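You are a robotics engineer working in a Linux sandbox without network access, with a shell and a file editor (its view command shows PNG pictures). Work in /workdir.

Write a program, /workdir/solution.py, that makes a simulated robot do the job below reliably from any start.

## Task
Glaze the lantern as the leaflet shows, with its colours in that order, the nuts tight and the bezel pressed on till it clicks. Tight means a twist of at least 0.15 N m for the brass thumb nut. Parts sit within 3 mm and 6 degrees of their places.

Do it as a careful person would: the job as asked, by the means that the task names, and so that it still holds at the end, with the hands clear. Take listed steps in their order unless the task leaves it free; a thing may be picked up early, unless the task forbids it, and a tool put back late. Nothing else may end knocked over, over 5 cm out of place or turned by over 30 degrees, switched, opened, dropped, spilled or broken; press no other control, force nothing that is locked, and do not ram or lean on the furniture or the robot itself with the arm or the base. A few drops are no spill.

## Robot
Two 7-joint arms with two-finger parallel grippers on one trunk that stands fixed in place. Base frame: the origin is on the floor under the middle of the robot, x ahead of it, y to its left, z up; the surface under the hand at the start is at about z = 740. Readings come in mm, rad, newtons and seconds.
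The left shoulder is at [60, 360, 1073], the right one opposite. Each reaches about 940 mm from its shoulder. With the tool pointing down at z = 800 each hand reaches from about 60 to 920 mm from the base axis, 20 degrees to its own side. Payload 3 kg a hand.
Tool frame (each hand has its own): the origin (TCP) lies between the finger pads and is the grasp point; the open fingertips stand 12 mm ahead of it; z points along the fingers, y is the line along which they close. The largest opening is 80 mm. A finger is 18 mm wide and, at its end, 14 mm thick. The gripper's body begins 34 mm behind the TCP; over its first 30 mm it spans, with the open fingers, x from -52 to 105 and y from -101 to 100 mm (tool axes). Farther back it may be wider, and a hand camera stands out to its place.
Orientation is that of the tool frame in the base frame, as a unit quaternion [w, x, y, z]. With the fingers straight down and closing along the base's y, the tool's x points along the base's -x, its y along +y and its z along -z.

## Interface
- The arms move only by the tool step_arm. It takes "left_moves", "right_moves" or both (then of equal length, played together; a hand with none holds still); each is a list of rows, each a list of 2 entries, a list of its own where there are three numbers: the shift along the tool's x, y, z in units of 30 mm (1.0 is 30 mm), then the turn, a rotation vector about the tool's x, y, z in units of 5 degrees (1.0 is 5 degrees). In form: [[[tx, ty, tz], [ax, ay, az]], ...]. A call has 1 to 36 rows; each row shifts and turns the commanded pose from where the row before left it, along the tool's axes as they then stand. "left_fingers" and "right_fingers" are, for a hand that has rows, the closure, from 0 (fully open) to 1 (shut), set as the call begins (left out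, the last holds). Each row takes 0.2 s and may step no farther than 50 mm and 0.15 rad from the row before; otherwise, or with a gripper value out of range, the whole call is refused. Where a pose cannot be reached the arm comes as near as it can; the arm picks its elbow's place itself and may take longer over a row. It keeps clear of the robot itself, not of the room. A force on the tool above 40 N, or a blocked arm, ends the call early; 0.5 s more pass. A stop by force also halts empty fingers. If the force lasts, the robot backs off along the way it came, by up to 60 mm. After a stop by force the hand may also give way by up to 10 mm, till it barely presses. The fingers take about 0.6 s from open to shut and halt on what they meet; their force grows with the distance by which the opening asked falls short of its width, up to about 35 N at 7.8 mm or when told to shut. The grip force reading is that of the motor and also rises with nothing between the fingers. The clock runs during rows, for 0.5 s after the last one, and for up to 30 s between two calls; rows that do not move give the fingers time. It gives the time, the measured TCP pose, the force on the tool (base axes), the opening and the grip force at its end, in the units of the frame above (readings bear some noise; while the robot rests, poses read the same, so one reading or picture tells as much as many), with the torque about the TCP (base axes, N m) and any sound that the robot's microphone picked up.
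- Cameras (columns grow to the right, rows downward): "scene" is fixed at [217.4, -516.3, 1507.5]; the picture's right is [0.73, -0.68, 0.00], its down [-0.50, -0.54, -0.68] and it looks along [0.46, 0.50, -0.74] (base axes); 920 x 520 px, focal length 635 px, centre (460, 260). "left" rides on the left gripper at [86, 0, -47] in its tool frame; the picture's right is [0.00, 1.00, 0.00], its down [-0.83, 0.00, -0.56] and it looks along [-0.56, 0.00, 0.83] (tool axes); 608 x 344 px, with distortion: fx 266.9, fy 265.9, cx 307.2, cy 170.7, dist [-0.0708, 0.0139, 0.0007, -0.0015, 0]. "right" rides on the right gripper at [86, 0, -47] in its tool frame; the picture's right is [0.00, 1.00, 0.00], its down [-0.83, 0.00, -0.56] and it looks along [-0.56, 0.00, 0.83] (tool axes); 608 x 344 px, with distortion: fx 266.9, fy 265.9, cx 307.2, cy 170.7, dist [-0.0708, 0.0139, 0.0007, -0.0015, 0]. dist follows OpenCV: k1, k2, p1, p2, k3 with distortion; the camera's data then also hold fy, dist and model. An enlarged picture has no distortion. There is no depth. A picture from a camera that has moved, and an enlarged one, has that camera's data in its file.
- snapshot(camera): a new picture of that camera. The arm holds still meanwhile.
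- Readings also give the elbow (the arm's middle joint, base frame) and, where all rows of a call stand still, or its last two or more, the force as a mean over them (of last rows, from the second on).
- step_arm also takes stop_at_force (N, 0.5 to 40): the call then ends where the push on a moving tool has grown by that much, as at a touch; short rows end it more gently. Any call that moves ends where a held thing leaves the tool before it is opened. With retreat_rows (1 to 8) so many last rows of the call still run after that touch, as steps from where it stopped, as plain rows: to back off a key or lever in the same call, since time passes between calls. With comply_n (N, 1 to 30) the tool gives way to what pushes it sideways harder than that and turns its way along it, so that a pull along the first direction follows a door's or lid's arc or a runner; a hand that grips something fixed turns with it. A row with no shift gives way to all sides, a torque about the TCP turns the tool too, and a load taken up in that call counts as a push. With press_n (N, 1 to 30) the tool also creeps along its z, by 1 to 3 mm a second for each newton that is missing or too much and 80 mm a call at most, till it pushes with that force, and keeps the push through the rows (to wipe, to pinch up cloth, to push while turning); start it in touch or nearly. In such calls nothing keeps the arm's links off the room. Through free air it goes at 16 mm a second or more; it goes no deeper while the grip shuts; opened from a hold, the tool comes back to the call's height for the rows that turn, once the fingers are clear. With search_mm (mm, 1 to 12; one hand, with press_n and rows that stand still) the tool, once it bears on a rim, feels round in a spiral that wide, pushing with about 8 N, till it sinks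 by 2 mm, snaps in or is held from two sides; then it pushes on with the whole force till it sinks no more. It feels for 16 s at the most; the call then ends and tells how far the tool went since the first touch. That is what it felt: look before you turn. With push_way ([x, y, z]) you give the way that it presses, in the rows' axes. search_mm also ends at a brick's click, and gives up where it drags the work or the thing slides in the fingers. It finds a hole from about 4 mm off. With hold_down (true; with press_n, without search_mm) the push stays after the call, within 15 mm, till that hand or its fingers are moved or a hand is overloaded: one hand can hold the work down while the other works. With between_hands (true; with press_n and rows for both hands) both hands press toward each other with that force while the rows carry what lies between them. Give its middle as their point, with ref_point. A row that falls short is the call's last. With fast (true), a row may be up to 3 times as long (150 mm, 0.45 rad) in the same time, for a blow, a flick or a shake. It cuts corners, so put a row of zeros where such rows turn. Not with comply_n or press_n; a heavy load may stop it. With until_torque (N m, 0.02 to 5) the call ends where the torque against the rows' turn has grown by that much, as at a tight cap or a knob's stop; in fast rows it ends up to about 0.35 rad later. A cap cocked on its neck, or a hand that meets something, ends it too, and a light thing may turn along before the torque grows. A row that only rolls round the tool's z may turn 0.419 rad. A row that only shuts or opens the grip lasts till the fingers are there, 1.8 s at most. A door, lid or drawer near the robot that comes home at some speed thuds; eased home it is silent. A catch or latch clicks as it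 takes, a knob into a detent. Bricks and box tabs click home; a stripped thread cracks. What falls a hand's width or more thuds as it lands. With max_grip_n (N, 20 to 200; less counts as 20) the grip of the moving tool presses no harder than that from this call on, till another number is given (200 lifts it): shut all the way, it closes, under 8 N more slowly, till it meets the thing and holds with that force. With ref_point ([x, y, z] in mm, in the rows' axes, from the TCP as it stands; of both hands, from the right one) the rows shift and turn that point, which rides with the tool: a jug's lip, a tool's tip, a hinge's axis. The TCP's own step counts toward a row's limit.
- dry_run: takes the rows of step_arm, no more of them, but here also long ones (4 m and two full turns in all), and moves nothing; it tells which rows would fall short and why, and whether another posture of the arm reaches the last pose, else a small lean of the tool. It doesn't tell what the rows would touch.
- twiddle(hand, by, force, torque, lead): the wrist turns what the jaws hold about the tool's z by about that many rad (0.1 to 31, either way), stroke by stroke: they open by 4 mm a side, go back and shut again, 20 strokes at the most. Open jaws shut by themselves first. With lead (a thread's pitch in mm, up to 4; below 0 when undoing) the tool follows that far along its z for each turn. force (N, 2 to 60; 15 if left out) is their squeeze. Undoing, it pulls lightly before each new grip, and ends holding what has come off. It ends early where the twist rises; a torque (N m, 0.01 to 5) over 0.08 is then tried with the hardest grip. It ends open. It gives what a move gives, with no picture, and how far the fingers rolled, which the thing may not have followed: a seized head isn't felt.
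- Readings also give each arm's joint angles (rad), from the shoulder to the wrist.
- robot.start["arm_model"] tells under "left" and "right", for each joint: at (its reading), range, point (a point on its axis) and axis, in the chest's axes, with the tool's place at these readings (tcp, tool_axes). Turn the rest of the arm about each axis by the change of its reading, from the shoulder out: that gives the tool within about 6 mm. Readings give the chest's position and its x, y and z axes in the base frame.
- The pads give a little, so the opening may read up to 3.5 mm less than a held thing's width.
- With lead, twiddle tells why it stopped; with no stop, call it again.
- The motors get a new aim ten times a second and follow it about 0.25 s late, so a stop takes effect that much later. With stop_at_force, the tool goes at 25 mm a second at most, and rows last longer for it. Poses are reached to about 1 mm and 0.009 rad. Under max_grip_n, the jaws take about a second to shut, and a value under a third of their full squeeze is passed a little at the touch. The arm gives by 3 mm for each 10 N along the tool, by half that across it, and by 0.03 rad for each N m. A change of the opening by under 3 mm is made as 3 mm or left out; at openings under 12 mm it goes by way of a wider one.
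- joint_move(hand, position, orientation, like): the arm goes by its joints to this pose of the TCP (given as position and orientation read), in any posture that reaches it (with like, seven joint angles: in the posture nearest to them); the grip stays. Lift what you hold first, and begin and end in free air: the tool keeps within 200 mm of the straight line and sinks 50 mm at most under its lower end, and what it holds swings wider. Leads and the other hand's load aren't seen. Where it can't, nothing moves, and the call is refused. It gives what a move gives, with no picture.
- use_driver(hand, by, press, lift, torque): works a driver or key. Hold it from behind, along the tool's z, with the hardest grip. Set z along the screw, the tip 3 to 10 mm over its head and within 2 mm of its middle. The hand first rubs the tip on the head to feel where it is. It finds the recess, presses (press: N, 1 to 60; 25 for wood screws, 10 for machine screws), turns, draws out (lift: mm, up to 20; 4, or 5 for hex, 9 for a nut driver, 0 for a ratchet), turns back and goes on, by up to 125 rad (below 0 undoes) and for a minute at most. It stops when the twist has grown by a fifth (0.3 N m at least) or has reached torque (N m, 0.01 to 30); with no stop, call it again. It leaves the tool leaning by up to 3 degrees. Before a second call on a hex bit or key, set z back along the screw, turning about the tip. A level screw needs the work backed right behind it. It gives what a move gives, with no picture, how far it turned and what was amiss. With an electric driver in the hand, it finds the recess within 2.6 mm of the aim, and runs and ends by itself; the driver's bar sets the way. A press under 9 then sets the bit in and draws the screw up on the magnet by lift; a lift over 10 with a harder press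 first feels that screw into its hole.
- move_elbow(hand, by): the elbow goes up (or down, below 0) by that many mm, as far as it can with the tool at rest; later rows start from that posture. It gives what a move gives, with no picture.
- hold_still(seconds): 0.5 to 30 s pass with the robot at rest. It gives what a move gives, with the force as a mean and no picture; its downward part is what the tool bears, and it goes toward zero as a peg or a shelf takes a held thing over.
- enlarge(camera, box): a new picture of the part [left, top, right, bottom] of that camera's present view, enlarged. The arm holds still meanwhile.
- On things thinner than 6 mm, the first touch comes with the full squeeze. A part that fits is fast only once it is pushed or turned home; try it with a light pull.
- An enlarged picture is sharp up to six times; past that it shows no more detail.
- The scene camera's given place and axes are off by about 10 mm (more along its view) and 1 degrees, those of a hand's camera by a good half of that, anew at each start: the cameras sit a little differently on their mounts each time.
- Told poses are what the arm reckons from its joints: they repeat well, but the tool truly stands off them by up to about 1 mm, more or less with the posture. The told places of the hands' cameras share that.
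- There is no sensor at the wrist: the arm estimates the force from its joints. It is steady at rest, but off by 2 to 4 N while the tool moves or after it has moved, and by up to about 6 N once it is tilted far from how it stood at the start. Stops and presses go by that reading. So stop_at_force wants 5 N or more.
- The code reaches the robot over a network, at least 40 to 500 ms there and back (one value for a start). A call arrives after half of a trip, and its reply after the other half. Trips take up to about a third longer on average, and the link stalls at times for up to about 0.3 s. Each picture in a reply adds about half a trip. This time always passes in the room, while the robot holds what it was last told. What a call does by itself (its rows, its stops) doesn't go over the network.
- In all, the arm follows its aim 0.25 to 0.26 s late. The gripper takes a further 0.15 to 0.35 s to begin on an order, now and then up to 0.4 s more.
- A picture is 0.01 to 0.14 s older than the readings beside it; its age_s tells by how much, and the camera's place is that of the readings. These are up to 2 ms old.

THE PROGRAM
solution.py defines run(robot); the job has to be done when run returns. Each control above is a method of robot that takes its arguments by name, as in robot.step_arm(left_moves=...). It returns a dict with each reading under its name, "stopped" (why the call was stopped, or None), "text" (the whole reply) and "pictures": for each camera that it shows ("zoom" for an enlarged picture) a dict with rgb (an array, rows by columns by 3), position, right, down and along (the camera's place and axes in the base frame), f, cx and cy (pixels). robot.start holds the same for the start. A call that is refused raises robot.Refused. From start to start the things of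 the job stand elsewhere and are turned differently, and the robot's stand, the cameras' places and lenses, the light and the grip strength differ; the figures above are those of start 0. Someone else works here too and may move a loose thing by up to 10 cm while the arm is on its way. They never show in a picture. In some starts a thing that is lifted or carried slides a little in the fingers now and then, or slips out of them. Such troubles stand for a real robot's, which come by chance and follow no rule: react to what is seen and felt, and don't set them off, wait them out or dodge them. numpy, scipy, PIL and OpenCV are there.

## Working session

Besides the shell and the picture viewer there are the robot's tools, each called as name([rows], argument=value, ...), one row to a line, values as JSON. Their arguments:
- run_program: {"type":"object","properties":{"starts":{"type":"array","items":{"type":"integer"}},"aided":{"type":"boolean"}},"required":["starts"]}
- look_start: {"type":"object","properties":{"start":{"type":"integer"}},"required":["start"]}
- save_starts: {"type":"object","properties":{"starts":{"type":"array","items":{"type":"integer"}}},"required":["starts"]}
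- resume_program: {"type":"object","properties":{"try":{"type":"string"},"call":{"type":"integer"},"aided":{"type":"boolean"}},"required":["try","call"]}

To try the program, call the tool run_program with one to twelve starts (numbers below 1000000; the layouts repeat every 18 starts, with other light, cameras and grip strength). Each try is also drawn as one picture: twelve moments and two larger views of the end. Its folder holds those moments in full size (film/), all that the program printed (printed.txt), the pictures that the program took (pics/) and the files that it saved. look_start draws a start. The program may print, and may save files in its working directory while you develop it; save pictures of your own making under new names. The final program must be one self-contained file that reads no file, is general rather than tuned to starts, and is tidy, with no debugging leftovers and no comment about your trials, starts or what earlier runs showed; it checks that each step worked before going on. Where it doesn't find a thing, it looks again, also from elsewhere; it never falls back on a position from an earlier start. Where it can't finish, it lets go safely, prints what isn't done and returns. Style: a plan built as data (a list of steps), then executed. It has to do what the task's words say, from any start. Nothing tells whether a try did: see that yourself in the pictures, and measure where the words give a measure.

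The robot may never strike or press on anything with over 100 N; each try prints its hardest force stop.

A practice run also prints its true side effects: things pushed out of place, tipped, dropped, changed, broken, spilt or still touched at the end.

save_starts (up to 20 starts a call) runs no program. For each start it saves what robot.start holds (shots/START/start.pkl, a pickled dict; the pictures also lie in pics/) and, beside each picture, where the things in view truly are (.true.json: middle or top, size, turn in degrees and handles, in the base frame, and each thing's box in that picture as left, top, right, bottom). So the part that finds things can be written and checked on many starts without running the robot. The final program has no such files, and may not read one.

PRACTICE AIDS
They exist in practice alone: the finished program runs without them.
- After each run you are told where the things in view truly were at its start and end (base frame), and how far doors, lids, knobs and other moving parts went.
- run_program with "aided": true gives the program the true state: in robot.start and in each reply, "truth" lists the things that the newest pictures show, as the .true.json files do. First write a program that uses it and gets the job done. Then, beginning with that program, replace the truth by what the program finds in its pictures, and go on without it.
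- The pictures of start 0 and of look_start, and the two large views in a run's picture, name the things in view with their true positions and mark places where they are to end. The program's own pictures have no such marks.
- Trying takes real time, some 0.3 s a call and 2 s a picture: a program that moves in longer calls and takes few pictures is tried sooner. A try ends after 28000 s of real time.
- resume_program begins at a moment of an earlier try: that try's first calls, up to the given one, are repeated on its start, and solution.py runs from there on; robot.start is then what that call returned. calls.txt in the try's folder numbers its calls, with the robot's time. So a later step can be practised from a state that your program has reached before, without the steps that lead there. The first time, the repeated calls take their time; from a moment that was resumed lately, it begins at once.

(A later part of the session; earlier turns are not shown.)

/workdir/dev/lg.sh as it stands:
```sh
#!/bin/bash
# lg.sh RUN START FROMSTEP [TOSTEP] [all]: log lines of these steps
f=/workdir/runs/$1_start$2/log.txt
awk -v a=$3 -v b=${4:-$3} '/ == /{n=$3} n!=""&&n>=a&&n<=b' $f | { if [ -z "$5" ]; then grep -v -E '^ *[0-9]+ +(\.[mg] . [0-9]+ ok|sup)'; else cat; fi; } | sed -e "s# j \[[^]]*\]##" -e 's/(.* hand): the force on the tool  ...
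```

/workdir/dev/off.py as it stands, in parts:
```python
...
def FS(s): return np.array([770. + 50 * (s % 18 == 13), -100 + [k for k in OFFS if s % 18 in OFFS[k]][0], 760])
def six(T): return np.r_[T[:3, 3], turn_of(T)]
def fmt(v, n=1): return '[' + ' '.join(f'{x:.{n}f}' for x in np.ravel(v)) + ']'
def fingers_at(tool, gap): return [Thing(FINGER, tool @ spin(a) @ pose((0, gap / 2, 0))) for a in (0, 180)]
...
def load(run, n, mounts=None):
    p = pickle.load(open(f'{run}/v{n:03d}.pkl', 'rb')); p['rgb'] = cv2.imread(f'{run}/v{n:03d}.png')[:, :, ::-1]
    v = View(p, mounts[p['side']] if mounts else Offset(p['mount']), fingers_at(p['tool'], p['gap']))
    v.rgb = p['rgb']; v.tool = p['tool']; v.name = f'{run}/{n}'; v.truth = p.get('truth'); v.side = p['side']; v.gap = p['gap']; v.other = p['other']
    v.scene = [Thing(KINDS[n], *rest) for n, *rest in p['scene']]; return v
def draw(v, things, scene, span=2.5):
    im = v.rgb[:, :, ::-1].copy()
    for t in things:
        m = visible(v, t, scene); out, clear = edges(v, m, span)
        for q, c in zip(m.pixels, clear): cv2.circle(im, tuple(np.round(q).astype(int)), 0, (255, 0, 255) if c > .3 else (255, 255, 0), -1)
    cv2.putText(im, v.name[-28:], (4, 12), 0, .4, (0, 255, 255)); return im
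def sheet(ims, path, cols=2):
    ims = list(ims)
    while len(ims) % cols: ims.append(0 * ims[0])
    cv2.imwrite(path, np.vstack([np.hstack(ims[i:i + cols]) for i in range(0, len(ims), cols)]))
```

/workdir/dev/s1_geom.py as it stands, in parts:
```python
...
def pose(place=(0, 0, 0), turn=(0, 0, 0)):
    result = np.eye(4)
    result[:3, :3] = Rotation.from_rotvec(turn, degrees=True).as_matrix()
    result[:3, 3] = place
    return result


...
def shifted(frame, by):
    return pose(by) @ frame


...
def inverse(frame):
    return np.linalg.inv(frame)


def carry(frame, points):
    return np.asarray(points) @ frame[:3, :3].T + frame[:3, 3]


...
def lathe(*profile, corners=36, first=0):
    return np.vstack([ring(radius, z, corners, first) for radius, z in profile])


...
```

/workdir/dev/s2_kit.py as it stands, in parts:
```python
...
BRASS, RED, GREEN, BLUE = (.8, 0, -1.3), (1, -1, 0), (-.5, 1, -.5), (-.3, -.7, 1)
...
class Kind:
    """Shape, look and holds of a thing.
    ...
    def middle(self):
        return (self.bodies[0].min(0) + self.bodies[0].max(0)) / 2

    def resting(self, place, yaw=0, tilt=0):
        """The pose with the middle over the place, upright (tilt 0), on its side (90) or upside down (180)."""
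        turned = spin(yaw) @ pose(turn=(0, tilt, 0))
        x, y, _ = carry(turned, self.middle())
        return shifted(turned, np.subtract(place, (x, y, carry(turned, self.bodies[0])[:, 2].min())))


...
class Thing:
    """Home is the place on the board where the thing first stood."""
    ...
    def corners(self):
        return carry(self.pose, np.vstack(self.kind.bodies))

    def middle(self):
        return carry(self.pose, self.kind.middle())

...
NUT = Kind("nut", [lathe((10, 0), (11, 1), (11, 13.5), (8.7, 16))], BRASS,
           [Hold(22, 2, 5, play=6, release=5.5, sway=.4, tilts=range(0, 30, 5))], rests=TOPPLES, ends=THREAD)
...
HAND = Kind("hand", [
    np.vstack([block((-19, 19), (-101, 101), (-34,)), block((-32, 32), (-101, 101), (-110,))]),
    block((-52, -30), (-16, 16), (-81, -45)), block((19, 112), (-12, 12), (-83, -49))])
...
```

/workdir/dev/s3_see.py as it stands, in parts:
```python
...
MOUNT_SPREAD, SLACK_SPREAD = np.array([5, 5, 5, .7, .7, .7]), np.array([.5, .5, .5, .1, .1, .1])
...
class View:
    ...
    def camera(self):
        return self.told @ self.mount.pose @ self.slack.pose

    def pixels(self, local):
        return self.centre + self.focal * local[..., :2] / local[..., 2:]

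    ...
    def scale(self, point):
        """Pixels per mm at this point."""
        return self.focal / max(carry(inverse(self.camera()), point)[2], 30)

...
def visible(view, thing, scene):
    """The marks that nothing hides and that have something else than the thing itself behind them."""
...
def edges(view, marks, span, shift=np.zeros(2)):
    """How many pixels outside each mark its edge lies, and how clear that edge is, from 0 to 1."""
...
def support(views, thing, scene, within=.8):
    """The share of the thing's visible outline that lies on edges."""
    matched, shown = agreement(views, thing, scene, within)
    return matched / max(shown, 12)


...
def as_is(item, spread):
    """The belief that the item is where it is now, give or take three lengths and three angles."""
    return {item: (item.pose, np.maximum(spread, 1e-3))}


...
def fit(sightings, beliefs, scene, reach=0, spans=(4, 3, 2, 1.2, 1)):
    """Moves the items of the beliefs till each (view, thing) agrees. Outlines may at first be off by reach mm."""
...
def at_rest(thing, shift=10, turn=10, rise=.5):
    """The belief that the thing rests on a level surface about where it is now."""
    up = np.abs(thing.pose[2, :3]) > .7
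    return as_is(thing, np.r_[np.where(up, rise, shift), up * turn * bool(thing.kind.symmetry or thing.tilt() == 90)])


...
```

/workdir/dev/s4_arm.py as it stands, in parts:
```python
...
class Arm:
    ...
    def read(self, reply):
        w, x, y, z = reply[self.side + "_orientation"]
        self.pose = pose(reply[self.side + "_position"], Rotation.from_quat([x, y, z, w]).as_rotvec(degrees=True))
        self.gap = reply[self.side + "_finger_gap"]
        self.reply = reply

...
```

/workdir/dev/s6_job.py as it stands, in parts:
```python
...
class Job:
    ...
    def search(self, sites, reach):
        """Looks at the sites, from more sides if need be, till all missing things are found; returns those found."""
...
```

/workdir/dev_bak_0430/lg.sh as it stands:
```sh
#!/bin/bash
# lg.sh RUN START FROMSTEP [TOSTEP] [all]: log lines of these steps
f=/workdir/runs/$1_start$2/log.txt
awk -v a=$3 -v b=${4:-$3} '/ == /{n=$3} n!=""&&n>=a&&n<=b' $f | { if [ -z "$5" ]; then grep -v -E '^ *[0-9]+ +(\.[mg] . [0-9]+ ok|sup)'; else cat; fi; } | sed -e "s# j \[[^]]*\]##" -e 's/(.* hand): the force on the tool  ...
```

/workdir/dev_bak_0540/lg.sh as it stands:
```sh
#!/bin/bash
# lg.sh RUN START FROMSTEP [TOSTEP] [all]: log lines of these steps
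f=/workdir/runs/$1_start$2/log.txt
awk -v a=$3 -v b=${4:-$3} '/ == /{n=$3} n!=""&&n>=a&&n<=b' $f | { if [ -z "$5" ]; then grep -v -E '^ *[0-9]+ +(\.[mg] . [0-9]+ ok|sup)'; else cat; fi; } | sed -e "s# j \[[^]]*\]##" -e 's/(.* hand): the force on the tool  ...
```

View /tmp/a.png

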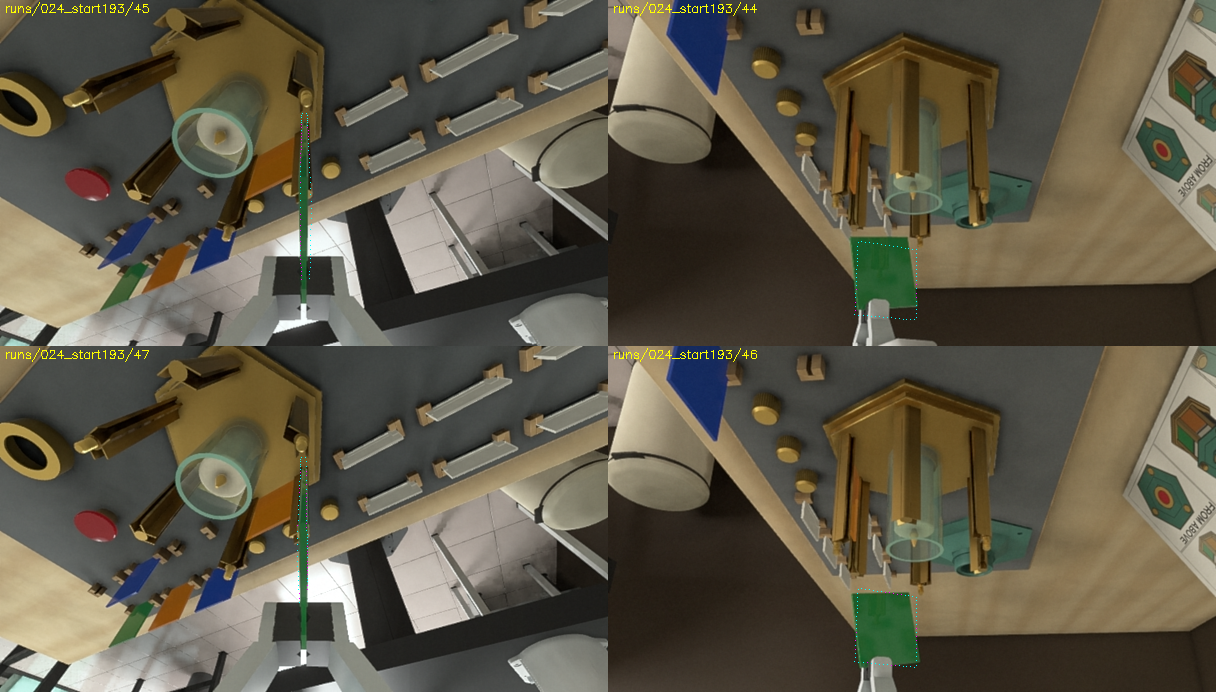

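```bash
cd /workdir; dev/lg.sh 024 180 16 16 all | sed -n '/^ *1002 ==/,/^ *1042/p' | grep -v sup\ nut; python3 - <<'EOF'
exec(open('dev/off.py').read())
run = 'runs/024_start180'
ims = []
for n, m in ((131, 132), (130, 132), (133, 134), (132, 134)):
    v = load(run, n); w = load(run, m); t = [t for t in w.scene if t.kind is NUT and t.pose[2, 3] > 885][0]
    print(fmt(six(inverse(v.tool) @ t.pose)), [x for x in v.truth if 'nut' in x['name']])
    ims.append(draw(v, [t] if 0 else [], v.scene))
sheet(ims, '/tmp/a.png')
EOF
```

```text
1002 == 16 nut -0 left cost 24 w22 tilt 0 drop 0.0 stroke 90 from [-149 0] call 509 wall 2157
1008 .m r 19 ok [598.8 -558.9 1029.6] y-0 e [-1.2 1.1 -0.2] 0.4 F [-2 2 -0] Tz -0.12 Tt -0.12 gap 0.0 
1014 .m l 23 ok [619.7 -98.9 842.0] y-30 e [-1.0 0.2 -3.2] 0.3 F [-0 0 0] Tz -0.06 Tt -0.06 gap 33.9 
1016 .m l 1 ok [618.8 -100.3 798.5] y-30 e [0.0 -0.4 1.0] 0.2 F [-1 1 -0] Tz -0.23 Tt -0.23 gap 33.9 
1017 .F l 5 ok [618.6 -99.9 775.7] y-30 e [-0.2 -0.0 0.2] 0.4 F [-1 0 1] Tz -0.08 Tt -0.08 gap 33.9 
1019 .g l 1 ok [618.6 -99.8 775.8] y-30 e [-0.2 0.1 0.3] 0.2 F [-0 1 1] Tz -0.10 Tt -0.10 gap 20.8 
1020 .m l 3 ok [619.0 -100.1 795.6] y-30 e [0.2 -0.2 0.1] 0.4 F [-1 1 -1] Tz -0.14 Tt -0.14 gap 20.8 
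1020 pick d [-1.9 -0.8 0.3 0.0 0.0 0.0] 
1023 .m l 12 ok [708.7 -64.3 913.4] y14 e [0.1 0.0 -0.8] 0.4 F [0 -0 0] Tz -0.11 Tt -0.11 gap 20.5 
1027 .m r 13 ok [632.0 -337.5 1047.3] y60 e [-0.3 -0.4 2.1] 0.3 F [-2 -1 -2] Tz -0.13 Tt 0.01 gap 0.0 
1027 hover v131 sup 0.58 d [-2.7 0.3 2.7 0.0 -0.0 0.0] base d [1.2 0.1 0.4 0.0] at [770.4 -99.5 759.5 -0.2] 
1029 .m l 1 ok [712.2 -63.8 911.9] y15 e [-0.2 0.1 0.1] 0.1 F [-1 -0 0] Tz -0.24 Tt -0.24 gap 20.5 
1029 hover v133 sup 0.55 d [-0.3 -0.1 -0.7 -0.0 -0.0 -0.0] base d [-0.1 -0.1 0.1 0.1] at [770.3 -99.6 759.6 -0.1] 
1032 .m l 1 ok [712.7 -64.5 902.9] y15 e [0.2 -0.6 0.3] 0.1 F [-1 -0 0] Tz -0.14 Tt -0.14 gap 20.5 
1033 .F l 3 ok [712.6 -64.5 902.3] y15 e [0.1 -0.6 2.8] 0.2 F [-2 1 4] Tz -0.09 Tt -0.09 gap 20.5 
1034 .m l 2 ok [712.8 -64.4 912.7] y15 e [0.3 -0.5 0.1] 0.2 F [-1 -1 -1] Tz -0.22 Tt -0.22 gap 20.5 
1036 .m l 1 ok [711.8 -63.8 912.9] y15 e [-0.7 0.1 0.3] 0.2 F [-0 -0 -0] Tz -0.16 Tt -0.16 gap 20.5 
1036 hover v135 sup 0.66 d [0.3 0.1 -0.4 -0.0 0.0 -0.0] base d [-0.1 -0.2 0.2 0.0] at [770.2 -99.8 759.7 -0.1] 
1038 .m l 1 ok [712.0 -64.1 903.2] y15 e [-0.2 0.2 0.0] 0.1 F [-0 -0 1] Tz -0.06 Tt -0.06 gap 20.5 
1040 .F l 3 ok [712.3 -64.3 902.0] y15 e [0.1 0.0 2.7] 0.3 F [-1 1 5] Tz -0.09 Tt -0.09 gap 20.5 
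1041 .m l 2 ok [712.1 -64.0 912.7] y15 e [-0.1 0.3 -0.5] 0.4 F [0 -0 -1] Tz -0.22 Tt -0.22 gap 20.5 
1042 .m l 1 ok [712.2 -64.0 913.6] y15 e [0.0 0.3 0.4] 0.4 F [0 -0 -1] Tz -0.23 Tt -0.23 gap 20.5 
[-1.0 -0.1 13.4 -0.8 -180.0 0.4] []
[-145.7 68.0 276.7 56.8 -136.3 -17.7] []
[3.2 0.3 11.5 0.1 179.9 -0.3] []
[-145.5 68.5 276.2 56.8 -136.4 -17.7] []
```

View /tmp/a.png

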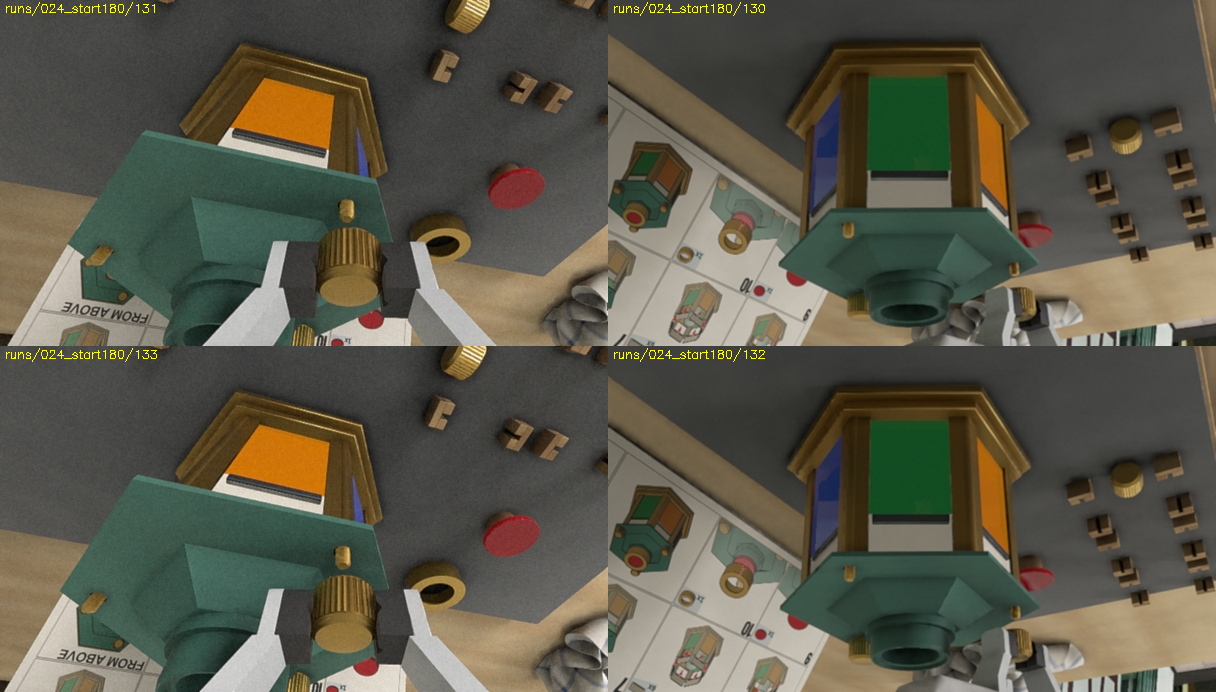

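```bash
cd /workdir; cat > dev/st5.py <<'EOF'
# nut: estimated place in the fingers against the true one (from the nominal place and the pick pose)
import re
exec(open('dev/off.py').read())
rows = []
for run in sorted(sum((glob.glob(f'runs/{r}_start*') for r in sys.argv[1:]), [])):
    s = int(run.split('start')[1]); F = FS(s); txt = open(run + '/log.txt').read()
    for blk in re.split(r'\n(?= *\d+ == )', txt):
        if not re.match(r' *\d+ == \d+ nut', blk): continue
        hv = [int(x) for x in re.findall(r'hover v(\d+)', blk)]
        g = re.search(r'\.g . 1 ok \[(.*?)\]', blk)
        if not hv or not g: continue
        pv = load(run, int(re.search(r'sup nut \[(\d+)\]', blk)[1])); tool = pv.tool.copy(); tool[:3, 3] = [float(x) for x in g[1].split()]
        true = min((F + (-150, y, 0) for y in (-55, 0, 55)), key=lambda p: np.linalg.norm(p - tool[:3, 3]))
        if np.linalg.norm((true - tool[:3, 3])[:2]) > 9: continue
        th = carry(inverse(tool), true); v = load(run, hv[0]); t = max((t for t in v.scene if t.kind is NUT and not t.fitted), key=lambda t: t.pose[2, 3])
        ph = (inverse(v.tool) @ t.pose)[:3, 3]
        d = [np.array([float(x) for x in m.split()]) for m in re.findall(r'hover v\d+ sup \S+ d \[(.*?)\]', blk)]
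        R = (inverse(v.tool) @ t.pose)[:3, :3]; e1 = ph + R @ d[0][:3]
        n = len(re.findall(r'\.F', blk)) - 1
        print(run[5:], blk.split('\n')[0].split('== ')[1][:44], 'pick-true', fmt(ph - th), 'hover-true', fmt(e1 - th), 'tries', n); rows.append(np.r_[ph - th, e1 - th])
print(fmt(np.median(rows, 0), 2), fmt(np.std(rows, 0), 2))
EOF
python3 dev/st5.py 020 024; grep -h -o "'name': 'brass thumb nut'[^}]*" -r runs/024_start180/*.txt | head -2; python3 - <<'EOF'
import pickle,glob
for f in sorted(glob.glob('/workdir/runs/024_start180/v*.pkl')):
    t=[x for x in pickle.load(open(f,'rb'))['truth'] if 'nut' in x['name']]
    if t: print(f, t[0]); break
EOF
```

```text
020_start110 15 nut -0 right cost 28 w22 tilt 15 drop 0.0 pick-true [-0.1 1.5 -2.1] hover-true [-0.3 2.5 -1.4] tries 1
020_start110 16 nut -0 right cost 26 w22 tilt 0 drop 0.0  pick-true [-0.1 2.0 -1.8] hover-true [0.1 2.0 -1.1] tries 1
020_start110 17 nut -0 right cost 24 w22 tilt 0 drop 0.0  pick-true [0.1 0.0 -1.4] hover-true [2.2 0.4 -3.1] tries 1
020_start112 15 nut -0 right cost 31 w22 tilt 20 drop 0.0 pick-true [0.2 -0.7 -1.6] hover-true [0.4 -2.1 -1.1] tries 1
020_start112 16 nut -0 left cost 24 w22 tilt 0 drop 0.0 s pick-true [0.7 2.0 -1.7] hover-true [2.6 3.1 -2.9] tries 6
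020_start112 17 nut -0 right cost 24 w22 tilt 0 drop 0.0  pick-true [-0.8 -0.9 -0.6] hover-true [-0.4 -1.9 -0.6] tries 1
020_start115 15 nut -0 right cost 31 w22 tilt 20 drop 0.0 pick-true [-1.4 1.1 0.0] hover-true [-1.6 2.4 0.5] tries 1
020_start115 16 nut -0 left cost 24 w22 tilt 0 drop 0.0 s pick-true [-0.4 -1.5 -0.7] hover-true [3.2 -3.3 -2.2] tries 7
020_start115 17 nut -0 right cost 23 w22 tilt 0 drop 0.0  pick-true [-1.7 0.6 0.2] hover-true [-1.3 1.5 0.4] tries 2
020_start118 15 nut -0 right cost 27 w22 tilt 10 drop 0.0 pick-true [-3.2 0.3 0.3] hover-true [-0.0 1.0 -0.9] tries 1
020_start118 16 nut -0 right cost 26 w22 tilt 0 drop 0.0  pick-true [-1.4 -0.6 0.2] hover-true [-0.7 -0.5 -0.4] tries 1
020_start118 17 nut -0 right cost 24 w22 tilt 0 drop 0.0  pick-true [-2.6 1.5 0.0] hover-true [-1.9 2.2 -0.4] tries 1
020_start119 15 nut -0 right cost 40 w22 tilt 20 drop 0.0 pick-true [-2.2 -0.5 -0.5] hover-true [-2.0 -0.4 -0.0] tries 1
020_start119 16 nut -0 left cost 24 w22 tilt 0 drop 0.0 s pick-true [0.1 1.6 -1.1] hover-true [2.3 1.1 -2.9] tries 6
020_start119 17 nut -0 right cost 24 w22 tilt 0 drop 0.0  pick-true [-1.1 -0.6 -1.1] hover-true [1.1 -1.6 -2.5] tries 8
020_start122 15 nut -0 right cost 42 w22 tilt 20 drop 0.0 pick-true [-1.7 -1.7 0.3] hover-true [-1.4 -2.3 1.4] tries 1
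020_start122 16 nut -0 left cost 25 w22 tilt 0 drop 0.0 s pick-true [0.3 0.6 0.5] hover-true [2.4 1.7 -2.2] tries 2
020_start122 17 nut -0 right cost 25 w22 tilt 0 drop 0.0  pick-true [-0.3 -0.9 0.9] hover-true [0.7 -1.1 0.5] tries 1
020_start123 15 nut -0 right cost 28 w22 tilt 15 drop 0.0 pick-true [-0.8 1.2 -1.3] hover-true [0.1 2.4 -1.0] tries 1
020_start123 16 nut -0 right cost 26 w22 tilt 0 drop 0.0  pick-true [0.5 1.2 -1.1] hover-true [0.7 2.0 -1.5] tries 1
020_start123 17 nut -0 right cost 24 w22 tilt 0 drop 0.0  pick-true [-0.1 0.2 -0.9] hover-true [0.2 -0.0 -1.5] tries 1
020_start139 15 nut -0 right cost 46 w22 tilt 20 drop 0.0 pick-true [-0.4 0.4 -0.3] hover-true [-0.5 2.2 -0.4] tries 1
020_start139 16 nut -0 left cost 30 w22 tilt 15 drop 0.0  pick-true [-0.6 0.4 -0.2] hover-true [1.3 1.0 -1.6] tries 2
020_start139 17 nut -0 right cost 27 w22 tilt 0 drop 0.0  pick-true [-0.0 0.2 -0.1] hover-true [-0.4 1.0 0.3] tries 1
024_start180 15 nut -0 right cost 31 w22 tilt 20 drop 0.0 pick-true [0.7 -0.2 -1.6] hover-true [1.0 0.8 -0.1] tries 1
024_start180 16 nut -0 left cost 24 w22 tilt 0 drop 0.0 s pick-true [1.1 -0.4 -1.2] hover-true [3.8 -0.1 -3.9] tries 9
024_start182 15 nut -0 right cost 30 w22 tilt 15 drop 0.0 pick-true [-0.9 0.3 -0.1] hover-true [0.6 1.2 -0.6] tries 1
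024_start182 16 nut -0 right cost 26 w22 tilt 0 drop 0.0  pick-true [-0.5 0.6 -0.2] hover-true [0.8 1.1 -0.6] tries 1
024_start182 17 nut -0 right cost 25 w22 tilt 0 drop 0.0  pick-true [-0.0 1.0 -0.2] hover-true [1.0 1.5 -1.3] tries 1
024_start185 15 nut -0 right cost 27 w22 tilt 10 drop 0.0 pick-true [0.3 0.7 -1.2] hover-true [1.2 1.7 -0.9] tries 1
024_start185 17 nut -0 right cost 24 w22 tilt 0 drop 0.0  pick-true [-0.1 1.2 -1.3] hover-true [3.4 2.3 -4.0] tries 8
024_start188 15 nut -0 right cost 25 w22 tilt 5 drop 0.0  pick-true [-0.6 0.8 -0.7] hover-true [0.1 1.9 -0.6] tries 1
024_start188 16 nut -0 right cost 26 w22 tilt 0 drop 0.0  pick-true [-0.1 0.7 -1.6] hover-true [4.0 1.3 -3.1] tries 3
024_start188 17 nut -0 right cost 24 w22 tilt 0 drop 0.0  pick-true [0.2 0.6 -1.1] hover-true [-0.4 1.4 -0.4] tries 1
024_start191 15 nut -0 right cost 40 w22 tilt 20 drop 0.0 pick-true [-0.6 -0.4 -0.3] hover-true [-0.7 0.8 0.2] tries 1
024_start191 16 nut -0 left cost 24 w22 tilt 0 drop 0.0 s pick-true [-3.6 -0.1 0.2] hover-true [-1.4 -2.5 -0.3] tries 1
024_start191 17 nut -0 right cost 24 w22 tilt 0 drop 0.0  pick-true [-1.6 -0.1 0.3] hover-true [1.4 0.3 -1.6] tries 2
024_start196 15 nut -0 right cost 26 w22 tilt 5 drop 0.0  pick-true [-1.7 0.6 -0.1] hover-true [2.2 1.7 -2.3] tries 4
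024_start196 16 nut -0 right cost 26 w22 tilt 0 drop 0.0  pick-true [1.2 0.2 -0.6] hover-true [3.7 0.6 -2.6] tries 2
024_start196 17 nut -0 right cost 24 w22 tilt 0 drop 0.0  pick-true [-1.7 -0.6 -0.4] hover-true [-0.9 0.3 -0.4] tries 1
024_start199 15 nut -0 right cost 32 w22 tilt 20 drop 0.0 pick-true [-0.8 0.8 -1.0] hover-true [-0.5 2.3 -0.1] tries 1
024_start199 16 nut -0 left cost 24 w22 tilt 0 drop 0.0 s pick-true [1.3 1.9 -0.9] hover-true [2.3 3.1 -4.0] tries 3
024_start199 17 nut -0 right cost 24 w22 tilt 0 drop 0.0  pick-true [-1.0 0.0 -0.8] hover-true [-0.7 1.2 -0.4] tries 1
024_start201 15 nut -0 right cost 27 w22 tilt 15 drop 0.0 pick-true [-0.6 1.0 -1.4] hover-true [-0.6 2.4 -0.1] tries 1
024_start201 16 nut -0 left cost 25 w22 tilt 15 drop 0.0  pick-true [0.7 1.3 -2.3] hover-true [3.4 0.9 0.3] tries 6
024_start208 15 nut -0 right cost 28 w22 tilt 10 drop 0.0 pick-true [-1.9 1.9 0.3] hover-true [0.4 3.5 -1.6] tries 1
024_start208 16 nut -0 right cost 26 w22 tilt 0 drop 0.0  pick-true [0.3 0.5 0.1] hover-true [-0.1 1.2 -1.2] tries 1
024_start208 17 nut -0 right cost 24 w22 tilt 0 drop 0.0  pick-true [-0.7 1.4 -0.2] hover-true [-1.7 2.5 -1.1] tries 1
024_start210 15 nut -0 right cost 39 w22 tilt 20 drop 0.0 pick-true [-0.0 -0.1 -2.1] hover-true [-0.2 0.4 -0.2] tries 1
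024_start210 16 nut -0 left cost 25 w22 tilt 0 drop 0.0 s pick-true [-1.9 0.8 -1.6] hover-true [-1.4 -0.6 -0.9] tries 1
024_start210 17 nut -0 right cost 24 w22 tilt 0 drop 0.0  pick-true [-0.3 -0.1 -1.1] hover-true [1.9 -0.5 -2.1] tries 1
024_start215 15 nut -0 right cost 41 w22 tilt 20 drop 0.0 pick-true [-0.7 -1.8 -1.4] hover-true [-0.2 -2.4 0.2] tries 1
024_start215 16 nut -0 left cost 24 w22 tilt 0 drop 0.0 s pick-true [2.5 4.5 -0.8] hover-true [5.1 6.6 -2.5] tries 6
024_start215 17 nut -0 right cost 26 w22 tilt 0 drop 0.0  pick-true [-1.0 -1.1 -0.3] hover-true [-0.5 -1.7 -0.0] tries 1
[-0.46 0.49 -0.68 0.20 1.09 -0.90] [1.11 1.07 0.75 1.69 1.77 1.24]
```

```bash
cd /workdir; cat > dev/nuts.py <<'EOF'
import re
exec(open('/workdir/dev/off.py').read())
def nut_cases(runs):
  for run in sorted(sum((glob.glob(f'runs/{r}_start*') for r in runs), [])):
    s = int(run.split('start')[1]); F = FS(s); txt = open(run + '/log.txt').read()
    for blk in re.split(r'\n(?= *\d+ == )', txt):
        if not re.match(r' *\d+ == \d+ nut', blk): continue
        hv = [int(x) for x in re.findall(r'hover v(\d+)', blk)]
        g = re.search(r'\.g . 1 ok \[(.*?)\]', blk)
        if not hv or not g: continue
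        pv = load(run, int(re.search(r'sup nut \[(\d+)\]', blk)[1])); tool = pv.tool.copy(); tool[:3, 3] = [float(x) for x in g[1].split()]
        true = min((F + (-150, y, 0) for y in (-55, 0, 55)), key=lambda p: np.linalg.norm(p - tool[:3, 3]))
        if np.linalg.norm((true - tool[:3, 3])[:2]) > 7: continue
        v, w = load(run, hv[0]), load(run, hv[0] - 1); t = max((t for t in v.scene if t.kind is NUT and not t.fitted), key=lambda t: t.pose[2, 3])
        w.fingers += [*fingers_at(v.tool, v.gap), Thing(HAND, v.tool)]
        held = inverse(v.tool) @ t.pose; tr = held.copy(); tr[:3, 3] = carry(inverse(tool), true); tr[1, 3] = held[1, 3]
        yield dict(name=run[5:] + ' ' + blk.split('== ')[1][:2], own=v, side=w, nut=t, true=v.tool @ tr, pick=pv, place=true, tries=len(re.findall(r'\.F', blk)) - 1, step=int(blk.split('== ')[1][:2]))
def crop(v, things, scene, centre, half, k):
    im = cv2.resize(v.rgb[:, :, ::-1], None, fx=k, fy=k, interpolation=cv2.INTER_CUBIC)
    for t, col in things:
        for q in visible(v, t, scene).pixels: cv2.circle(im, tuple(np.round((q + .5) * k - .5).astype(int)), 1, col, -1)
    c = ((v.pixels(carry(inverse(v.camera()), centre)) + .5) * k).astype(int); im = cv2.copyMakeBorder(im, half, half, half, half, 0)
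    return im[c[1]:c[1] + 2 * half, c[0]:c[0] + 2 * half]
EOF
python3 - <<'EOF'
exec(open('dev/nuts.py').read())
C = [c for c in nut_cases(['024']) if c['tries'] > 3][:4]; ims = []
for c in C:
    t = c['nut']; t.pose = c['true']; sc = c['own'].scene; print(c['name'])
    ims += [crop(c['own'], [(t, (255, 0, 255))], sc, t.middle(), 150, 3), crop(c['side'], [(t, (255, 0, 255))], sc, t.middle(), 150, 5)]
    pn = Thing(NUT, pose(c['place'])); ims.append(crop(c['pick'], [(pn, (255, 0, 255))], [], pn.middle(), 150, 2))
sheet(ims, '/tmp/a.png', 6)
EOF
```

```text
024_start180 16
024_start185 17
024_start196 15
024_start201 16
```

View /tmp/a.png

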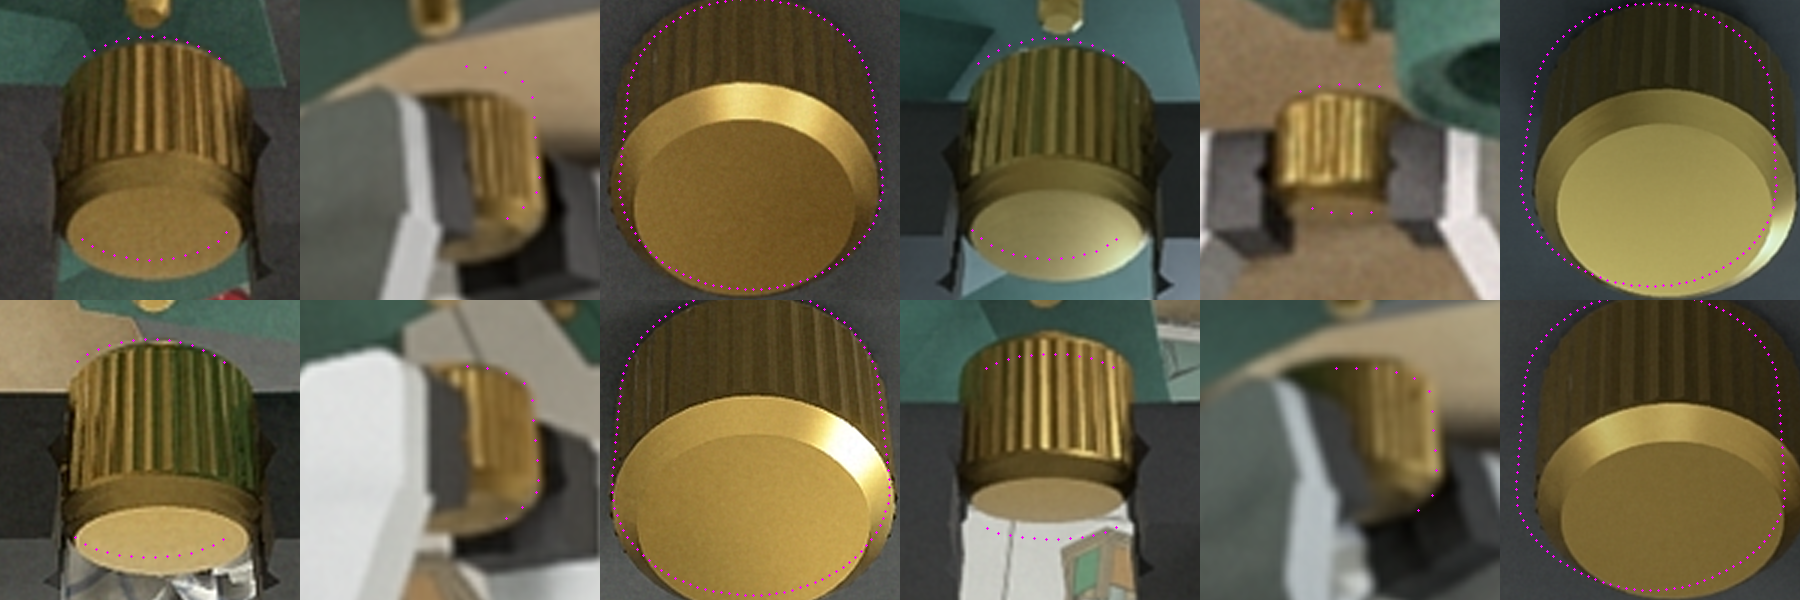

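```bash
cd /workdir; cat > dev/m9.py <<'EOF'
exec(open('dev/nuts.py').read())
sets = []
for run in sorted(glob.glob('runs/021_start*')):
    for m in re.finditer(r'POSTURE nut \[(.*?)\] tilt (\d+) yaw (\S+) at \[(.*?)\]', open(run + '/log.txt').read()):
        vs = [load(run, int(n)) for n in m[1].split(',')]; F = vs[0].scene[0].pose[:3, 3]
        sets.append((vs, int(m[2]), float(m[3]), F + [float(x) for x in m[4].split()]))
sets = [s for s in sets if s[1] == 90][::2] + [s for s in sets if s[1] == 0][::3]
def trial(profile):
    K = Kind('nut', [lathe(*profile)], BRASS); res = {0: [], 90: []}; zs = []; sup = []
    for vs, tilt, yaw, mid in sets:
        t = Thing(K, K.resting(mid, yaw, tilt)); t.pose = shifted(t.pose, mid - t.middle()); b = {}
        for v in vs: v.slack.pose = pose(); b |= as_is(v.slack, SLACK_SPREAD)
        fit([(v, t) for v in vs], b | at_rest(t, 3, 10, 1), [], 3, (2, 1.2, 1, .7, .7))
        zs.append(t.corners()[:, 2].min()); sup.append(support(vs, t, [], .25))
        for v in vs:
            m = visible(v, t, []); out, clear = edges(v, m, 1.2 * v.scale(mid)); res[tilt] += [(p[2], o / v.scale(mid)) for p, o, c in zip(m.points, out, clear) if c > .4]
    print(profile, f'low {np.mean(zs):.1f} sup {np.mean(sup):.3f}')
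    lv = [z for _, z in profile]
    for tilt in res:
        r = np.array(res[tilt]); cls = [np.abs(r[:, 0] - z) < .05 for z in lv] + [(r[:, 0] > lv[-3] + .5) & (r[:, 0] < lv[-2] - .5)]
        print('  ', tilt, ' '.join(f'{n}:{np.median(r[c, 1]):+.2f}({c.sum()})' for n, c in zip(lv + ['side'], cls) if c.sum()))
for p in eval(sys.argv[1]): trial(p)
EOF
python3 dev/m9.py "[((10,0),(11,1),(11,13.5),(8.7,16)), ((11.4,0),(11.4,.5),(11.4,14),(9.3,16.3))]"
```

```text
((10, 0), (11, 1), (11, 13.5), (8.7, 16)) low 760.8 sup 0.253
   0 1:+0.51(668) 13.5:+0.02(1198) side:+0.20(420)
   90 0:+0.05(1076) 1:+0.07(375) 13.5:+0.25(291) 16:+0.05(864) side:+0.11(1342)
((11.4, 0), (11.4, 0.5), (11.4, 14), (9.3, 16.3)) low 759.5 sup 0.342
   0 0:-0.49(761) 0.5:-0.11(4) 14:-0.03(1258) side:-0.06(498)
   90 0:-0.09(1703) 0.5:+0.00(7) 14:-0.11(311) 16.3:-0.05(1182) side:-0.03(1533)
```

```bash
cd /workdir; python3 dev/m9.py "[((10.8,0),(11.3,.5),(11.3,14),(9.3,16)), ((11,0),(11.3,.3),(11.3,13.8),(9.3,16)), ((10.5,0),(11.35,.8),(11.35,14),(9.2,16.1)), ((11.2,0),(11.25,.1),(11.25,14),(9.2,16))]"
```

```text
((10.8, 0), (11.3, 0.5), (11.3, 14), (9.3, 16)) low 760.0 sup 0.396
   0 0.5:-0.10(1029) 14:-0.04(1251) side:+0.05(508)
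   90 0:+0.08(1302) 0.5:-0.12(402) 14:-0.09(370) 16:+0.08(1121) side:+0.01(1608)
((11, 0), (11.3, 0.3), (11.3, 13.8), (9.3, 16)) low 760.0 sup 0.408
   0 0.3:-0.10(1019) 13.8:-0.04(1245) side:+0.05(513)
   90 0:+0.07(1285) 0.3:-0.15(386) 13.8:-0.05(332) 16:+0.03(1179) side:+0.01(1579)
((10.5, 0), (11.35, 0.8), (11.35, 14), (9.2, 16.1)) low 760.0 sup 0.391
   0 0.8:-0.07(1047) 14:-0.04(1256) side:+0.00(496)
   90 0:+0.09(1195) 0.8:-0.10(464) 14:-0.08(361) 16.1:+0.12(1058) side:-0.02(1543)
((11.2, 0), (11.25, 0.1), (11.25, 14), (9.2, 16)) low 760.0 sup 0.353
   0 0:-0.22(330) 0.1:-0.15(609) 14:-0.03(1237) side:+0.09(521)
   90 0:+0.02(1564) 0.1:-0.12(175) 14:-0.10(363) 16:+0.05(1122) side:+0.05(1619)
```

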